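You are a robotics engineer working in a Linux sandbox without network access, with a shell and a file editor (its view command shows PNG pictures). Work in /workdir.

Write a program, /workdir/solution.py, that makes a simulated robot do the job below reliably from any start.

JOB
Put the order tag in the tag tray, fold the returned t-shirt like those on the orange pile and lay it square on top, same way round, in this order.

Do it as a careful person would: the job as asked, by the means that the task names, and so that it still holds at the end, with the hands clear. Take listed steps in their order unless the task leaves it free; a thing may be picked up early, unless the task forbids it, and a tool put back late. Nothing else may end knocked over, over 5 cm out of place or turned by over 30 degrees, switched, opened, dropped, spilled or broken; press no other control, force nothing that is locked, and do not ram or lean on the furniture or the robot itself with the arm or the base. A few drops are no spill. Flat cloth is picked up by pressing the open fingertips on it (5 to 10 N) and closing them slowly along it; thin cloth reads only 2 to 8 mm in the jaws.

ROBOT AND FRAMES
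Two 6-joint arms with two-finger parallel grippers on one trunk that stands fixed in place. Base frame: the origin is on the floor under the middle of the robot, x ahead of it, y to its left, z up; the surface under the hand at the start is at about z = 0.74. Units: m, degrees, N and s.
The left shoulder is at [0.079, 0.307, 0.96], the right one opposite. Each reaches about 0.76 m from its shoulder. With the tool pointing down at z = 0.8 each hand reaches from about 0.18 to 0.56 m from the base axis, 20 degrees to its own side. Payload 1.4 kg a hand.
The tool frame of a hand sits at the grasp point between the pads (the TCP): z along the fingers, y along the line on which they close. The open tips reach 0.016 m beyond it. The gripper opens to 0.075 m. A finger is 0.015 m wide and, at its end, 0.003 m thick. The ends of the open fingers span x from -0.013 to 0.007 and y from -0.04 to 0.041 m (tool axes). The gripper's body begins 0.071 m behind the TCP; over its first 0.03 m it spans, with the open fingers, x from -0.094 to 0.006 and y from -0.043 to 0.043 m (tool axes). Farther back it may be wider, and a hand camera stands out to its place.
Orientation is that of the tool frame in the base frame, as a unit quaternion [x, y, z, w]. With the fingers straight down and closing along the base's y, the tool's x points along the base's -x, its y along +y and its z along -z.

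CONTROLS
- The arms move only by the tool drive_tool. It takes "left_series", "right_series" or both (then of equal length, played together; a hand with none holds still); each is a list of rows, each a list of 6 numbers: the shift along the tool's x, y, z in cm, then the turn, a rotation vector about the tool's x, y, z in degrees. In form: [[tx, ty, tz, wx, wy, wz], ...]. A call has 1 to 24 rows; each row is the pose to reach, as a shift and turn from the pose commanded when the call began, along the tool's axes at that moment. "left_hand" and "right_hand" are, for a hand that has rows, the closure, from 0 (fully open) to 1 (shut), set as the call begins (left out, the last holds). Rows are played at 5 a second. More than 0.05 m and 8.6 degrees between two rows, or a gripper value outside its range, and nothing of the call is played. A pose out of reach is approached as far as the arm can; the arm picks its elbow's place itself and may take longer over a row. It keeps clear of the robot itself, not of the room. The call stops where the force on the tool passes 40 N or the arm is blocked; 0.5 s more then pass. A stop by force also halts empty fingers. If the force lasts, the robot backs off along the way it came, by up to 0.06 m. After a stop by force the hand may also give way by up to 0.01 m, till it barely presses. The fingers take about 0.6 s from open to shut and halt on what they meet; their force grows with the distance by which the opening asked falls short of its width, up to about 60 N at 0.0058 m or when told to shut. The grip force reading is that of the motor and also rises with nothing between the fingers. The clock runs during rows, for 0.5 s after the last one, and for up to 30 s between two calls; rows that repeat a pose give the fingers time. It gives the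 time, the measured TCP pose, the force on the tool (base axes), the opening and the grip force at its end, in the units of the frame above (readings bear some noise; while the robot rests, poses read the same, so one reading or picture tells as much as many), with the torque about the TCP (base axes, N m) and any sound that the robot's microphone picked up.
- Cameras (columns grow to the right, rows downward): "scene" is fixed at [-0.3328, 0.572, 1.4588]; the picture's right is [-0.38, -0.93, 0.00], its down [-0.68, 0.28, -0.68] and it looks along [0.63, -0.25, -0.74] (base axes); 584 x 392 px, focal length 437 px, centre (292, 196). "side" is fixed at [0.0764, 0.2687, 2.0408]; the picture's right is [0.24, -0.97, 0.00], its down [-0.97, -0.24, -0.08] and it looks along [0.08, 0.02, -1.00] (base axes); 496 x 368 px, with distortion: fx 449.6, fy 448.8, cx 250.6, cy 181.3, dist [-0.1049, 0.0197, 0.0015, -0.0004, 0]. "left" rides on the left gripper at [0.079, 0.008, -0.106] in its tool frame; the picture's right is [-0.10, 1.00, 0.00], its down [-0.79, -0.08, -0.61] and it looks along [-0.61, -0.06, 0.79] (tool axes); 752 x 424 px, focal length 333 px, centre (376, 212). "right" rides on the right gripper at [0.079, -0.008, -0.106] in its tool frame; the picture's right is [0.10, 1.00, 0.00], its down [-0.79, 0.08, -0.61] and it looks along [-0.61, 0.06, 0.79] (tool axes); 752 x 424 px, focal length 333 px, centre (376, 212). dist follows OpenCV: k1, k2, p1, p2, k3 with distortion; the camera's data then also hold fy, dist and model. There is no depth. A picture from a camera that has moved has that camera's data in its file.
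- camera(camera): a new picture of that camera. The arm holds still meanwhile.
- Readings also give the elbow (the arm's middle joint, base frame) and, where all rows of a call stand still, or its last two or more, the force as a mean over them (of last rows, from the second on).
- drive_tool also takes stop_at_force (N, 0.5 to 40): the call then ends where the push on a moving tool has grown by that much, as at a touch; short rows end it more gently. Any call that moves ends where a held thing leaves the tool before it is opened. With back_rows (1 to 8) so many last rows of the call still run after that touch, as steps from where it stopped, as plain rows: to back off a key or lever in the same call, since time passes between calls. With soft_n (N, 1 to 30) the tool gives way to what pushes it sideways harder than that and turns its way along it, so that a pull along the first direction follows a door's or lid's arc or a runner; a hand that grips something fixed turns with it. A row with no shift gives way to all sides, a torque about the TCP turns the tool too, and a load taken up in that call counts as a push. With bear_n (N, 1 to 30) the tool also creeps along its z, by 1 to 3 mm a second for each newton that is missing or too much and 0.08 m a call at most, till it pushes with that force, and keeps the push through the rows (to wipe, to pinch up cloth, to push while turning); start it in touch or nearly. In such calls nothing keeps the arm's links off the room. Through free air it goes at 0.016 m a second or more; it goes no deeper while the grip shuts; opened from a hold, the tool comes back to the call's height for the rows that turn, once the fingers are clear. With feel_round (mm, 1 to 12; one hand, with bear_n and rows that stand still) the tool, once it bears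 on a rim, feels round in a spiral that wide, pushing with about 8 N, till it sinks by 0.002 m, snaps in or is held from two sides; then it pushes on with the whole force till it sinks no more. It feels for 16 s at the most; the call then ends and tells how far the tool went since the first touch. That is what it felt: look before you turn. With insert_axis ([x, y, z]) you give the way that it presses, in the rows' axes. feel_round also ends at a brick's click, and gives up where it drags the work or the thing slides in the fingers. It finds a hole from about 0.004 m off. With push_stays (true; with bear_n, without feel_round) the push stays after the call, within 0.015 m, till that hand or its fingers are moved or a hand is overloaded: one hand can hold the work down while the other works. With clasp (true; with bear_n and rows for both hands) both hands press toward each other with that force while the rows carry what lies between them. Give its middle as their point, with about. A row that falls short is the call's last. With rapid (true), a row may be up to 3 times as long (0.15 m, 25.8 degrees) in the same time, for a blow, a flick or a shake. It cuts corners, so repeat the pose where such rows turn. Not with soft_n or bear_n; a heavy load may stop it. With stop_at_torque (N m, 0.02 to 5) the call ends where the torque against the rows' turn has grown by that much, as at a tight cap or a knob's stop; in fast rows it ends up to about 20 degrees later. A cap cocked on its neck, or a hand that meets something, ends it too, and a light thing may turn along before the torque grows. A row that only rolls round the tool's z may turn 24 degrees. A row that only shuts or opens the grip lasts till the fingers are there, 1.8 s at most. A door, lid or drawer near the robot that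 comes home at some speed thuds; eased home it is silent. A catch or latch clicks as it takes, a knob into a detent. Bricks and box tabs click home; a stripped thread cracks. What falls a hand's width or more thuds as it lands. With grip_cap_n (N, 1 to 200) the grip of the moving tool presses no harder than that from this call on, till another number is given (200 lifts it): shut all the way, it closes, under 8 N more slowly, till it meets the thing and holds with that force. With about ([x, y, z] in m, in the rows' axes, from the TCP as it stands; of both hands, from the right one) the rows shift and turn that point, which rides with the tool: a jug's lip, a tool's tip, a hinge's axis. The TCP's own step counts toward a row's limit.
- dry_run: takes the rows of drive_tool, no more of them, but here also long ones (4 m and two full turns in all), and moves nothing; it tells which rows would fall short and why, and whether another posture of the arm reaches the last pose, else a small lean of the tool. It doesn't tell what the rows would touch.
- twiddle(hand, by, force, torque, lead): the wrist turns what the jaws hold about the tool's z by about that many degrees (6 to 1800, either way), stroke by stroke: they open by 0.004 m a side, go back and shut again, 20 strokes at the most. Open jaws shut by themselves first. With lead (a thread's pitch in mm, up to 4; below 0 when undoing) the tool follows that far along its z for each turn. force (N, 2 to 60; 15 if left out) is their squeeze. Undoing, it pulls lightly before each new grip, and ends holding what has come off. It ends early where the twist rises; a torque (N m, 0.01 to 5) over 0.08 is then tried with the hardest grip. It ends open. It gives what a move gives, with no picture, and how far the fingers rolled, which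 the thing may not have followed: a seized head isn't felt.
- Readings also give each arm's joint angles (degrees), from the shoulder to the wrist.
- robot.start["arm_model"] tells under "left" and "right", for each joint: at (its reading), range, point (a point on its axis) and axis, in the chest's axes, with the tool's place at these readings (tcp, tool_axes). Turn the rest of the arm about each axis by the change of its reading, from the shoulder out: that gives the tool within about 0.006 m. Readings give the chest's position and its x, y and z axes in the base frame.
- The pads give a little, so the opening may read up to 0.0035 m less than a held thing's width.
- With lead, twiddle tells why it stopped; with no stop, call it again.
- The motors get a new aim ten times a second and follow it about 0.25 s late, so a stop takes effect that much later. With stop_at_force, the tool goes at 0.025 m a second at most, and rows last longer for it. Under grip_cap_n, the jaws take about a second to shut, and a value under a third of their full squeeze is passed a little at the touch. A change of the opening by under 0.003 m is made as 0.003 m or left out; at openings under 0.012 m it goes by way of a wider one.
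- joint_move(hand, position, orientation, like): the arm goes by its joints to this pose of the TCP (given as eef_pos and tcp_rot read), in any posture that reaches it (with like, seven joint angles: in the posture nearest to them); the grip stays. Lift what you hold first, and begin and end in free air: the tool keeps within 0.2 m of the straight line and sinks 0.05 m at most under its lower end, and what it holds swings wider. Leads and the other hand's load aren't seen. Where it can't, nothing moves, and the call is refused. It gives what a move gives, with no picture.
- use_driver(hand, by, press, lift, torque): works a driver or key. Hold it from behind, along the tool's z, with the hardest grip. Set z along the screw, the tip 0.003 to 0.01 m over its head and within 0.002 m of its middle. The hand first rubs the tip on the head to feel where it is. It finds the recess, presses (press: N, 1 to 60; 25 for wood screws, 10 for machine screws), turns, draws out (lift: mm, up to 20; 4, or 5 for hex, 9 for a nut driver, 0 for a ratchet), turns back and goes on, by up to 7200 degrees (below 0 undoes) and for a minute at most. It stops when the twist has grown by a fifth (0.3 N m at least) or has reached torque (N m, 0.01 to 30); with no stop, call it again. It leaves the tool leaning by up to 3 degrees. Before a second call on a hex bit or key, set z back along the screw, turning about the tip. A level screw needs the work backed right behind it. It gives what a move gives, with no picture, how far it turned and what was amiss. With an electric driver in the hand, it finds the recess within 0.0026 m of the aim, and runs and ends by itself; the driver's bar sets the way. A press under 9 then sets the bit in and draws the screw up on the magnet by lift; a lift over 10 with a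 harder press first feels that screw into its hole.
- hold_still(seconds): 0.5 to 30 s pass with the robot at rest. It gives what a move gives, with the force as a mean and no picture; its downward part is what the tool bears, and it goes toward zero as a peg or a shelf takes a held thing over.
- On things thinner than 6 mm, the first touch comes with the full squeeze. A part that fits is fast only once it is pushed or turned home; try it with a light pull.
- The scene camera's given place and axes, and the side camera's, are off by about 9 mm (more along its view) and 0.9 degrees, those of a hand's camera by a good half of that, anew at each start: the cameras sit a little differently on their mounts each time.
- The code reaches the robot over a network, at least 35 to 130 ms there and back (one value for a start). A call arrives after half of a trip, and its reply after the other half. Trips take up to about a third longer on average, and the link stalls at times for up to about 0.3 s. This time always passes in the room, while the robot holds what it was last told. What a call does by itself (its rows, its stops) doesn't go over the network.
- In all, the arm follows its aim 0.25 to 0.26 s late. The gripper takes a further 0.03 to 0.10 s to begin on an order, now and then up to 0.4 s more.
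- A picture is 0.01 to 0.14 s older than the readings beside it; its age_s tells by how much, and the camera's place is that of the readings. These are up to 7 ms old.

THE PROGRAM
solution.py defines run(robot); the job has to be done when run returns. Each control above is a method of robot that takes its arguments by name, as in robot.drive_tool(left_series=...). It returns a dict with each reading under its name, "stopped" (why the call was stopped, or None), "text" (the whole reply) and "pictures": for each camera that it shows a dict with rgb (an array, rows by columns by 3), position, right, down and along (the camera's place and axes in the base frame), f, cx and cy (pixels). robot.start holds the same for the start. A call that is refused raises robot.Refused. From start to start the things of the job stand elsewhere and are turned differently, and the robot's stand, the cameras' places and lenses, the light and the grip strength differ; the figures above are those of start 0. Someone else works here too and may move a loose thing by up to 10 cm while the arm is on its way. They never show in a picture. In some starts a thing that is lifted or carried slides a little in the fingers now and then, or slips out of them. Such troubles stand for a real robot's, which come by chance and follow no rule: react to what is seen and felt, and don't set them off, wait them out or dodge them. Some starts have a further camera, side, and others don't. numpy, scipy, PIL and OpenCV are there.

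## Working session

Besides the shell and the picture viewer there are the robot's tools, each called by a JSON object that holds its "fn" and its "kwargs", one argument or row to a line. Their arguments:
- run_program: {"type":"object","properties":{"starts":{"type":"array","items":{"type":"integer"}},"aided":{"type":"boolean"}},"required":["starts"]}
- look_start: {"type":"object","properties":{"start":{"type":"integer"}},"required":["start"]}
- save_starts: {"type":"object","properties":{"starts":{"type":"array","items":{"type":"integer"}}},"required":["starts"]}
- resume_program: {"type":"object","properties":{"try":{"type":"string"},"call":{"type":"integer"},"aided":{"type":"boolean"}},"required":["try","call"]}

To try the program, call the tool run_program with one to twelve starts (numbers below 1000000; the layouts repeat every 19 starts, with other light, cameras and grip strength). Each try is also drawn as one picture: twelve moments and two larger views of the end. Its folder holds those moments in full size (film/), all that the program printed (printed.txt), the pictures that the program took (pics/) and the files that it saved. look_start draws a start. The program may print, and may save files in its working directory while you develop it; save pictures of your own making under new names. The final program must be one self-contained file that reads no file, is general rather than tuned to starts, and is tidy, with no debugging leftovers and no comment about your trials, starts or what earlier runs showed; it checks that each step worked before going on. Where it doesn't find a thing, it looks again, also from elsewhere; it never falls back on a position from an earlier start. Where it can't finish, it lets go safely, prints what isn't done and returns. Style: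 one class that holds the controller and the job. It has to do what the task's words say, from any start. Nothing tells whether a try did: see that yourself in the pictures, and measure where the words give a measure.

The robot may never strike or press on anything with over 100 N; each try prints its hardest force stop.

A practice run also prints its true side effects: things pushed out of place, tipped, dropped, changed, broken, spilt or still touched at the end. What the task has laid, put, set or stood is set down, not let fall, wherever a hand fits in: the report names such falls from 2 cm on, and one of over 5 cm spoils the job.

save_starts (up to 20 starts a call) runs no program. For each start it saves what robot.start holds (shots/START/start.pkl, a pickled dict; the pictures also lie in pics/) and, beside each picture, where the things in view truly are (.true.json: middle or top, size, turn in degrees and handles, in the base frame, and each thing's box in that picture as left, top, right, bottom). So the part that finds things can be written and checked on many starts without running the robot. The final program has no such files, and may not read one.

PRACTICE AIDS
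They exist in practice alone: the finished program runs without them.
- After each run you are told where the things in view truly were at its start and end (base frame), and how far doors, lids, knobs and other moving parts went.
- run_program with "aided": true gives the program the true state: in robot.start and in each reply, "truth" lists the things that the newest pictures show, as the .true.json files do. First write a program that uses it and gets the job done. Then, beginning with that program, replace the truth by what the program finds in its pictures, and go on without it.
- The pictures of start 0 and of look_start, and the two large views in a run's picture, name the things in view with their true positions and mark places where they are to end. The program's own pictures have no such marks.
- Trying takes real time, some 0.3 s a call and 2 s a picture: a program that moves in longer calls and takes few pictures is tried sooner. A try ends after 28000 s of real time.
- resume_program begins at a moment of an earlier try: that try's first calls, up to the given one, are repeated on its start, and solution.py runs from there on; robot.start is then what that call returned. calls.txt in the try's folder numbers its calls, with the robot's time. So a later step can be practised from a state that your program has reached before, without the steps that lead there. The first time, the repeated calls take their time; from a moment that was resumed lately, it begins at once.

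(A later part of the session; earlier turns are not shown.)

```bash
cd /workdir; ls src; wc -l src/*.py; cat mk.sh; cat src/a_motion.py
```

```text
a_motion.py
b_seeing.py
c_tag.py
d_cloth.py
e_fold.py
f_pile.py
g_job.py
i_run.py
s109.py
s14.py
s4.py
x1.py
x10.py
x11.py
x12.py
x13.py
x14.py
x2.py
x3.py
x4.py
x5.py
x6.py
x7.py
x8.py
x9.py
xl.py
z_dev.py
   438 src/a_motion.py
   348 src/b_seeing.py
   127 src/c_tag.py
   557 src/d_cloth.py
   133 src/e_fold.py
   357 src/f_pile.py
   134 src/g_job.py
     4 src/i_run.py
     2 src/s109.py
     1 src/s14.py
     1 src/s4.py
     6 src/x1.py
    10 src/x10.py
     1 src/x11.py
     5 src/x12.py
    43 src/x13.py
     3 src/x14.py
    28 src/x2.py
    16 src/x3.py
    29 src/x4.py
    22 src/x5.py
    20 src/x6.py
     6 src/x7.py
    17 src/x8.py
    19 src/x9.py
    40 src/xl.py
   102 src/z_dev.py
  2469 total
#!/bin/bash
cd /workdir; cat src/[a-h]_*.py src/z_dev.py "$@" > solution.py; python -m py_compile solution.py
"""Put the order tag in its tray, then spread, fold and pile the returned t-shirt."""
import functools
import itertools

import cv2
import numpy as np
from scipy import ndimage
from scipy.spatial.transform import Rotation

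# The robot: lengths in m, angles in degrees.
HANDS = ('left', 'right')
SIDES = {'left': 1, 'right': -1}
BASE = {'left': np.array([0.06, 0.3, 0.96]), 'right': np.array([0.06, -0.3, 0.96])}
TOOL_DOWN = np.diag([-1.0, 1.0, -1.0])
UP = np.array([0.0, 0.0, 1.0])
WRIST = np.array([-0.044, 0.0, -0.1663])
JOINT_LOW = np.array([-134.0, -84.0, 38.0, -84.0, -84.0, -113.0])
JOINT_HIGH = np.array([134.0, 114.0, 170.0, 84.0, 84.0, 113.0])
FINGER_TIP = 0.015
FULL_OPENING = 0.075
# Balls (x, y, z, radius in the tool frame) round the gripper's rail, camera and wrist.
TOOL_BALLS = np.array([[-0.044, 0.0, -0.105, 0.045], [-0.044, 0.065, -0.1, 0.032], [-0.044, -0.065, -0.1, 0.032],
                       [0.083, 0.0, -0.113, 0.03], [-0.044, 0.0, -0.166, 0.05]])
# Balls round the forearm, the wrist and the tool, each in its own frame, which the other arm has to keep out of.
ARM_BALLS = (np.array([[-0.012, 0.0, -0.012, 0.064], [0.008, 0.0, 0.047, 0.081], [0.116, 0.0, 0.06, 0.042],
                       [0.185, 0.0, 0.064, 0.043], [0.243, 0.0, 0.06, 0.052]]),
             np.array([[0.065, 0.0, -0.067, 0.04]]),
             np.array([[-0.04, 0.0, -0.15, 0.036], [-0.077, 0.053, -0.066, 0.02], [-0.077, -0.053, -0.066, 0.02],
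                       [-0.04, 0.0, -0.09, 0.035], [0.084, 0.0, -0.12, 0.024], [0.0, 0.0, -0.012, 0.04]]))
# Corners of the shut fingers' end, and of the fingers where they are widest, in the tool frame.
FINGER_END = np.array([[x, y, 0.016] for x in (-0.013, 0.007) for y in (-0.003, 0.003)])
FINGER_BODY = np.array([[x, y, -0.055] for x in (-0.08, 0.007) for y in (-0.034, 0.034)])
# Boxes are (x, y, turn, length, width, bottom, top).
MOUNTING_PLATE = (0.052, 0.0, 0.0, 0.225, 0.83, 0.8, 0.912)
MAST = (-0.05, 0.0, 0.0, 0.22, 0.14, 0.0, 2.0)
ROBOT_PARTS = [MOUNTING_PLATE, MAST, *((*base[:2], 0.0, 0.13, 0.13, 0.84, 1.02) for base in BASE.values())]

# The things of the job: length, width, height.
TABLE_Z = 0.74
SIZES = {'tray': (0.15, 0.14, 0.035), 'tag': (0.062, 0.04, 0.018), 'pile': (0.212, 0.182, 0.058)}
TAG_ON_EDGE = (0.062, 0.018, 0.04)
CORNER_RADIUS = {'tray': 0.01, 'tag': 0.002, 'pile': 0.02}
PILE_FOOT = np.array([0.229, 0.189])
PILE_GYRATION = 0.073  # how far from its middle the table's friction acts on it
PILE_SUN = (-0.052, 0.0, 0.0)  # the print on the top shirt; the collar is towards x
SUN_RAYS = 10
PILE_RIM = PILE_FOOT / 2 * np.array([(x, y) for x in (-1, -0.5, 0, 0.5, 1) for y in (-1, -0.5, 0, 0.5, 1)
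                                     if 1 in (abs(x), abs(y))])

# Half the outline of the spread t-shirt: along it from the hem, and across it from its middle line.
HALF_SHIRT = np.array([[0.0, 0.157], [0.25, 0.157], [0.248, 0.2], [0.338, 0.234], [0.385, 0.125], [0.432, 0.052]])
SHIRT = np.vstack([HALF_SHIRT, [[0.423, 0.0]], HALF_SHIRT[::-1] * [1, -1]])
BODY = np.array([[0.0, 0.155], [0.36, 0.155], [0.42, 0.07], [0.42, -0.07], [0.36, -0.155], [0.0, -0.155]])
SHIRT_SUN = np.array([0.258, 0.0])
HEAP_AREA = 0.065
# Lays that a hold is from the one for folding, by what the left and right hands have and whether the back faces the robot.
LAYS_LEFT = {('hem', 'hem', True): 0.0, ('sleeve', 'sleeve', False): 0.7,
             ('sleeve', 'sleeve', True): 3.0, ('hem', 'hem', False): 3.2}
FOLD_AT = 0.091  # from the middle line to the folded sides
COLLAR_END = np.array([[0.405, FOLD_AT], [0.432, 0.052], [0.423, 0.0], [0.432, -0.052], [0.405, -FOLD_AT]])
STRIP = np.vstack([[0.0, FOLD_AT], COLLAR_END, [0.0, -FOLD_AT]])
ONE_SIDE_IN = np.vstack([STRIP[:4], SHIRT[-6:]])
PACKET = (0.222, 0.186, 0.03)  # the folded t-shirt's length, width and height
HALF_FOLD_AT = 0.21
LOADED_PILE = (*SIZES['pile'][:2], SIZES['pile'][2] + PACKET[2])

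CELL = 0.0025
PINCH_REACH = 0.63
HIGH_REACH = 0.7
HANG_HEIGHT = 0.53
LAY_WIDTH = 0.44
ARMS_GAP = 0.02
MOST_LAYS = 32
MOST_TRIES = 5
MOST_PUSHES = 32
MOST_DRAGS = 6
PUSH_FRICTION = 0.15
PUSH_COST = 0.004  # what a push has to gain to be worth it
SLIDE_PRESS = 22  # N
SLIDE_OPENING = 0.06

# What a pixel shows.
OTHER, TABLE, TRAY, CLOTH, TAG, PRINT = range(6)
COLOUR = {'tray': TRAY, 'tag': TAG, 'pile': CLOTH}


class ShirtFolder:
    """Two-armed controller and the job that it does."""

    def __init__(self, robot):
        self.robot = robot
        self.reading = robot.start
        self.command = {hand: self.read_pose(hand) for hand in HANDS}
        self.holding = dict.fromkeys(HANDS, False)
        self.fixed_cameras = [name for name in robot.start['pictures'] if name not in HANDS]
        self.casts = {name: self.cast_of(picture['rgb']) for name, picture in robot.start['pictures'].items()}
        self.errors = {name: np.zeros(len(self.doubts(name))) for name in (*HANDS, *self.fixed_cameras)}
        self.places = {}
        self.sizes = dict(SIZES)
        self.sun = np.array(PILE_SUN)  # the place of the topmost print, in the pile's frame
        self.homes = {}  # where the things stood that have been moved aside
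        self.push_slack = {}  # per side of the pile, how much of a push's stroke is lost
        self.lays = iter(range(MOST_LAYS))
        self.leniencies = itertools.count(0.0, 0.003)
        self.leniency = 0.0  # added to the tolerances for the folds; it grows with every new beginning
        self.table = None
        self.fixtures = ROBOT_PARTS
        self.chance = np.random.default_rng(0)

    # ------------------------------------------------------------------ geometry

    @staticmethod
    def turn(axis, angle):
        """Rotation matrix about the x, y or z axis (0, 1 or 2)."""
        cos, sin = np.cos(np.radians(angle)), np.sin(np.radians(angle))
        i, j = (axis + 1) % 3, (axis + 2) % 3
        matrix = np.eye(3)
        matrix[i, i], matrix[i, j], matrix[j, i], matrix[j, j] = cos, -sin, sin, cos
        return matrix

    @staticmethod
    def direction(angle):
        return np.array([np.cos(np.radians(angle)), np.sin(np.radians(angle))])

    @staticmethod
    def bearing(vector):
        return np.degrees(np.arctan2(vector[1], vector[0]))

    @staticmethod
    def wrap(angle, period=360):
        return (angle + period / 2) % period - period / 2

    @staticmethod
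    def point(xy, height):
        """The point at a height above the table."""
        return np.array([xy[0], xy[1], TABLE_Z + height])

    @staticmethod
    def between(first, second, share):
        """The pose a share of the way from one pose to another."""
        turn = Rotation.from_matrix(first[1].T @ second[1]).as_rotvec()
        return first[0] + share * (second[0] - first[0]), first[1] @ Rotation.from_rotvec(share * turn).as_matrix()

    @staticmethod
    def angle_between(first, second):
        return np.degrees(np.arccos(np.clip((np.trace(first.T @ second) - 1) / 2, -1, 1)))

    def to_base(self, place, local):
        """Points of the frame at place (x, y, turn), in the base frame."""
        return np.asarray(local) @ self.turn(2, place[2])[:2, :2].T + np.asarray(place[:2])

    def to_local(self, place, points):
        return (np.asarray(points)[..., :2] - np.asarray(place[:2])) @ self.turn(2, place[2])[:2, :2]

    def place_in(self, place, local):
        """A place given in the frame at another place, in the base frame."""
        return np.r_[self.to_base(place, local[:2]), place[2] + local[2]]

    def outside(self, box, points):
        """How far points lie outside a box's footprint; negative within it."""
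        excess = np.abs(self.to_local(box, points)) - np.array(box[3:5]) / 2
        return np.linalg.norm(np.maximum(excess, 0), axis=-1) + np.minimum(excess.max(axis=-1), 0)

    def box_of(self, thing):
        length, width, height = self.sizes[thing]
        return (*self.places[thing], length, width, TABLE_Z, TABLE_Z + height)

    def obstacles(self, things=('tray', 'pile')):
        return [self.box_of(thing) for thing in things if thing in self.places]

    # ---------------------------------------------------------------- kinematics

    def attitude(self, heading, tilt=0.0):
        """Fingers down, tilted towards a heading and closing level, across it."""
        return self.turn(2, heading) @ self.turn(1, -tilt) @ TOOL_DOWN

    def azimuth(self, hand, position):
        return self.bearing(np.asarray(position[:2]) - BASE[hand][:2])

    @staticmethod
    def radius(hand, positions):
        return np.linalg.norm(np.asarray(positions)[..., :2] - BASE[hand][:2], axis=-1)

    def joints_for(self, hand, position, axes):
        """The six joint angles of a pose; beyond the arm's length, those of the stretched arm."""
        wrist = position + axes @ WRIST - BASE[hand]
        swing = self.bearing(wrist)
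        local = self.turn(2, -swing) @ axes @ TOOL_DOWN
        pitch = np.arctan2(local[0, 2], local[2, 2])
        out = np.hypot(wrist[0], wrist[1]) - 0.02 + 0.074 * np.sin(pitch)
        up = wrist[2] + 0.074 * np.cos(pitch)
        upper, fore = 0.264, np.hypot(0.245, 0.06)
        cosine = min(1.0, max(-1.0, (out ** 2 + up ** 2 - upper ** 2 - fore ** 2) / (2 * upper * fore)))
        bend = np.arccos(cosine)
        shoulder = np.arctan2(out, up) - np.arctan2(fore * np.sin(bend), upper + fore * cosine)
        elbow = bend + np.arctan2(0.06, 0.245)
        return np.array([swing, *np.degrees([shoulder, elbow, pitch + np.pi - shoulder - elbow,
                                             -np.arcsin(np.clip(local[1, 2], -1, 1)),
                                             np.arctan2(local[1, 0], local[1, 1])])])

    def chain(self, hand, joints):
        """The poses of the forearm, the wrist and the tool at these joint angles."""
        axes = self.turn(2, joints[0])
        shoulder = BASE[hand] + 0.02 * axes[:, 0]
        axes = axes @ self.turn(1, joints[1])
        forearm = shoulder + 0.264 * axes[:, 2], axes @ self.turn(1, joints[2] - 90)
        wrist = forearm[0] + forearm[1] @ [0.245, 0.0, 0.06], forearm[1] @ self.turn(1, joints[3] - 90)
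        axes = wrist[1] @ self.turn(0, joints[4]) @ self.turn(2, joints[5]) @ TOOL_DOWN
        return forearm, wrist, (wrist[0] - 0.074 * wrist[1][:, 2] - axes @ WRIST, axes)

    def true_pose(self, hand, pose, errors):
        """Where the tool truly is at a pose as read."""
        position, axes = self.chain(hand, self.joints_for(hand, *pose) + errors[6:12])[2]
        tilt = self.turn(0, errors[15]) @ self.turn(1, errors[16])
        return BASE[hand] + errors[12:15] + tilt @ (position - BASE[hand]), tilt @ axes

    def readings_for(self, hand, position, axes):
        """What the joints read when the tool truly is at a pose."""
        errors = self.errors[hand]
        back = self.turn(1, -errors[16]) @ self.turn(0, -errors[15])
        return self.joints_for(hand, BASE[hand] + back @ (position - BASE[hand] - errors[12:15]), back @ axes) - errors[6:12]

    def read_pose(self, hand):
        return (np.array(self.reading[hand + '_eef_pos'], float),
                Rotation.from_quat(self.reading[hand + '_tcp_rot']).as_matrix())

    def actual(self, hand):
        return self.true_pose(hand, self.read_pose(hand), self.errors[hand])

    def aimed(self, hand):
        return self.true_pose(hand, self.command[hand], self.errors[hand])

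    def within_joints(self, hand, position, axes):
        joints = self.readings_for(hand, position, axes)
        return (joints > JOINT_LOW).all() and (joints < JOINT_HIGH).all()

    def reaches(self, hand, position, axes, things=('tray', 'pile')):
        """Whether the arm can take a pose with its gripper's body clear of the room."""
        if not self.within_joints(hand, position, axes):
            return False
        centres, radii = position + TOOL_BALLS[:, :3] @ axes.T, TOOL_BALLS[:, 3]
        if (centres[:, 2] - radii).min() < TABLE_Z + 0.008:
            return False
        for box in self.fixtures + self.obstacles(things):
            rise = np.maximum(0, np.maximum(centres[:, 2] - box[6], box[5] - centres[:, 2]))
            if (rise < radii + 0.005).any() and (
                    np.hypot(np.maximum(self.outside(box, centres), 0), rise) < radii + 0.005).any():
                return False
        return True

    def lean(self, hand, position, axes):
        """The pose with these axes leaned in the arm's plane as little as it needs, or None."""
        position = np.asarray(position, float)
        plane = self.turn(2, self.azimuth(hand, position))
        for angle in itertools.chain([0], *((step, -step) for step in range(2, 42, 2)), range(42, 126, 2)):
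            leaned = plane @ self.turn(1, -angle) @ plane.T @ axes
            if self.reaches(hand, position, leaned):
                return position, leaned
        return None

    def leaned(self, hand, position, axes):
        """The pose leaned as it needs, or as it is if leaning does not help."""
        return self.lean(hand, position, axes) or (position, axes)

    def stance(self, hand, position, roll=0.0, tilt=0.0):
        """The most upright pose at a position, rolled away from the arm's plane, or None."""
        axes = self.attitude(self.azimuth(hand, position), tilt) @ self.turn(2, -roll)
        return next(filter(None, (self.lean(hand, position, self.turn(1, back) @ axes) for back in (0, 12, 24, 36))), None)

    def level_stance(self, hand, position, headings, most_tilt=38):
        """The first pose with level fingertips, at one of the headings, that also has room above."""
        for heading in headings:
            for tilt in sorted(range(-38, most_tilt + 1, 2), key=abs):
                axes = self.attitude(heading, tilt)
                if all(self.reaches(hand, position + rise * UP, axes) for rise in (-0.004, 0.04)):
                    return position, axes
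        return None

    def balls(self, hand, pose):
        links = self.chain(hand, self.joints_for(hand, *pose))
        return np.vstack([np.c_[position + balls[:, :3] @ axes.T, balls[:, 3]]
                          for (position, axes), balls in zip(links, ARM_BALLS)])

    def arms_gap(self, poses):
        """The room between the two arms at these poses."""
        left, right = (self.balls(hand, poses[hand]) for hand in HANDS)
        return (np.linalg.norm(left[:, None, :3] - right[:, :3], axis=2) - left[:, None, 3] - right[:, 3]).min()

    def least_gap(self, ways):
        """The least room between the arms while they follow their waypoints; one with a single one stays there."""
        count = max(map(len, ways.values()))
        ways = {hand: way + way[-1:] * (count - len(way)) for hand, way in ways.items()}
        return min(self.arms_gap({hand: self.between(way[leg], way[leg + 1], share) for hand, way in ways.items()})
                   for leg in range(count - 1) for share in (0.25, 0.5, 0.75, 1.0))

    # -------------------------------------------------------------------- motion

    def call(self, control, **arguments):
        reply = getattr(self.robot, control)(**arguments)
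        if 'left_eef_pos' in reply:
            self.reading = reply
        return reply

    def rows_through(self, ways, speed):
        """Poses, a fifth of a second apart, that lead the hands through their waypoints together."""
        now = {hand: self.aimed(hand) for hand in ways}
        rows = {hand: [now[hand]] for hand in ways}
        stride, swing = speed / 5, 8.2 * max(1.0, speed / 0.24)

        def steps(first, second, slack):
            return int(np.ceil(max(1e-6, *(max(np.linalg.norm(second[hand][0] - first[hand][0]) / (slack * stride),
                                               self.angle_between(first[hand][1], second[hand][1]) / swing)
                                           for hand in ways))))

        for waypoints in zip(*ways.values()):
            if any(pose is None for pose in waypoints):
                raise RuntimeError('a place is out of reach')
            goal = dict(zip(ways, waypoints))
            count = steps(now, goal, 1.0)
            for step in range(1, count + 1):
                last = {hand: rows[hand][-1] for hand in ways}
                poses = {hand: self.between(now[hand], goal[hand], step / count) for hand in ways}
                if step < count:
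                    poses = {hand: self.leaned(hand, *pose) for hand, pose in poses.items()}
                parts = steps(last, poses, 1.001)
                for hand in ways:
                    rows[hand] += [self.between(last[hand], poses[hand], (part + 1) / parts) for part in range(parts)]
            now = goal
        return {hand: poses[1:] for hand, poses in rows.items()}

    def move(self, ways, speed=0.235, opening=None, lag=0.035, **options):
        """Lead hands through waypoints; whether they got to the end."""
        rows = self.rows_through(ways, speed)
        if speed > 0.24:
            options['rapid'] = True
        for start in range(0, len(next(iter(rows.values()))), 24):
            arguments = dict(options)
            for hand, poses in rows.items():
                position, axes = self.command[hand]
                poses = [self.chain(hand, self.readings_for(hand, *pose))[2] for pose in poses[start:start + 24]]
                arguments[hand + '_series'] = [
                    [*(100 * axes.T @ (spot - position)).tolist(),
                     *Rotation.from_matrix(axes.T @ turned).as_rotvec(degrees=True).tolist()] for spot, turned in poses]
                if opening is not None:
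                    arguments[hand + '_hand'] = 1 - opening / FULL_OPENING
                self.command[hand] = poses[-1]
            stopped = self.call('drive_tool', **arguments)['stopped']
            if not all([self.keep_track(hand, stopped, 'bear_n' in options, lag) for hand in rows]):
                return False
        return True

    def keep_track(self, hand, stopped, bearing, lag):
        """Square the remembered command with the readings; False if the call fell short."""
        command, read = self.command[hand], self.read_pose(hand)
        if bearing and not stopped:
            way = command[1][:, 2]
            self.command[hand] = command[0] + way * (way @ (read[0] - command[0]) + 0.005), command[1]
        elif stopped or np.linalg.norm(command[0] - read[0]) > lag or self.angle_between(command[1], read[1]) > 290 * lag:
            self.command[hand] = read
            return False
        elif not self.holding[hand] and read[0][2] > TABLE_Z + 0.05:
            self.command[hand] = self.between(command, read, 0.2)
        return True

    def set_jaws(self, hands, opening, **options):
        return self.move({hand: [self.aimed(hand)] for hand in hands}, opening=opening, **options)

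    def way_over(self, hand, goal, height):
        """Waypoints to a pose: up to a height, round the shoulder and down."""
        start = self.aimed(hand)
        ends = [self.lean(hand, np.array([*pose[0][:2], max(pose[0][2], TABLE_Z + height)]), pose[1]) or pose
                for pose in (start, goal)]
        first, last = (self.joints_for(hand, *pose) for pose in ends)
        way = [ends[0]]
        for share in (0.25, 0.5, 0.75):
            position, axes = self.chain(hand, first + share * (last - first))[2]
            position[2] = max(position[2], TABLE_Z + height)
            way.append(self.leaned(hand, position, axes))
        return [pose for pose, before in zip(way + [ends[1], goal], [start] + way + [ends[1]])
                if pose is goal or np.linalg.norm(pose[0] - before[0]) > 0.002
                or self.angle_between(pose[1], before[1]) > 1]

    def gap_on_way(self, hand, way, still):
        """The least room that a hand's way leaves to the other arm, which stays at a pose."""
        return self.least_gap({hand: [self.aimed(hand), *way], self.other(hand): [still]})

    def is_clear(self, hand, way):
        """Whether a hand's way leaves the other arm enough room, or no less than it has."""
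        now = {hand: self.aimed(hand) for hand in HANDS}
        return self.gap_on_way(hand, way, now[self.other(hand)]) > min(0.04, max(self.arms_gap(now) - 0.003, 0.012))

    def step_apart(self):
        """Move both hands a little, never downward, so that the arms get more room."""
        now, options = {hand: self.aimed(hand) for hand in HANDS}, []
        for _ in range(60):
            ways = {hand: [pose, self.lean(hand, pose[0] + self.chance.uniform((-0.06, -0.06, 0.01), 0.06), pose[1])]
                    for hand, pose in now.items()}
            if all(way[1] and self.angle_between(way[0][1], way[1][1]) < 25 for way in ways.values()):
                goal = {hand: way[1] for hand, way in ways.items()}
                options.append((min(self.least_gap(ways), 0.05) + 0.5 * min(self.arms_gap(goal), 0.08), goal))
        if options:
            self.move({hand: [pose] for hand, pose in max(options, key=lambda option: option[0])[1].items()}, 0.15)

    def travel(self, hand, goal, height=0.13, opening=None, speed=0.4):
        """Take an empty hand to a pose, moving the other one aside if it is in the way."""
        if goal is None:
            raise RuntimeError('a place is out of reach')
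        other = self.other(hand)
        for _ in range(6):
            way = self.way_over(hand, goal, height)
            clear = self.is_clear(hand, way)
            if not clear and not self.holding[other]:
                aside = self.way_over(other, self.rest_pose(other), 0.2)
                clear = self.is_clear(other, aside) and self.move({other: aside}, speed)
            if clear and self.move({hand: way}, speed, opening):
                return
            self.step_apart()
        raise RuntimeError('an arm is held up on its way')

    def raise_hands(self, hands, rise):
        poses = {hand: self.aimed(hand) for hand in hands}
        return self.move({hand: [self.leaned(hand, position + rise * UP, axes)] for hand, (position, axes) in poses.items()})

    @staticmethod
    def other(hand):
        return HANDS[hand == 'left']

    def raised(self, hand, azimuth, radius, height, roll=0.0, tilt=0.0):
        """A pose in the air, given round the shoulder."""
        return self.stance(hand, self.point(BASE[hand][:2] + radius * self.direction(azimuth), height), roll, tilt)

    def rest_pose(self, hand):
        return self.raised(hand, 45 if hand == 'left' else -45, 0.24, 0.3)

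    def rest(self, hands=HANDS):
        for hand in sorted(hands, key=lambda hand: -self.gap_on_way(
                hand, self.way_over(hand, self.rest_pose(hand), 0.2), self.aimed(self.other(hand)))):
            self.travel(hand, self.rest_pose(hand), 0.2)
```

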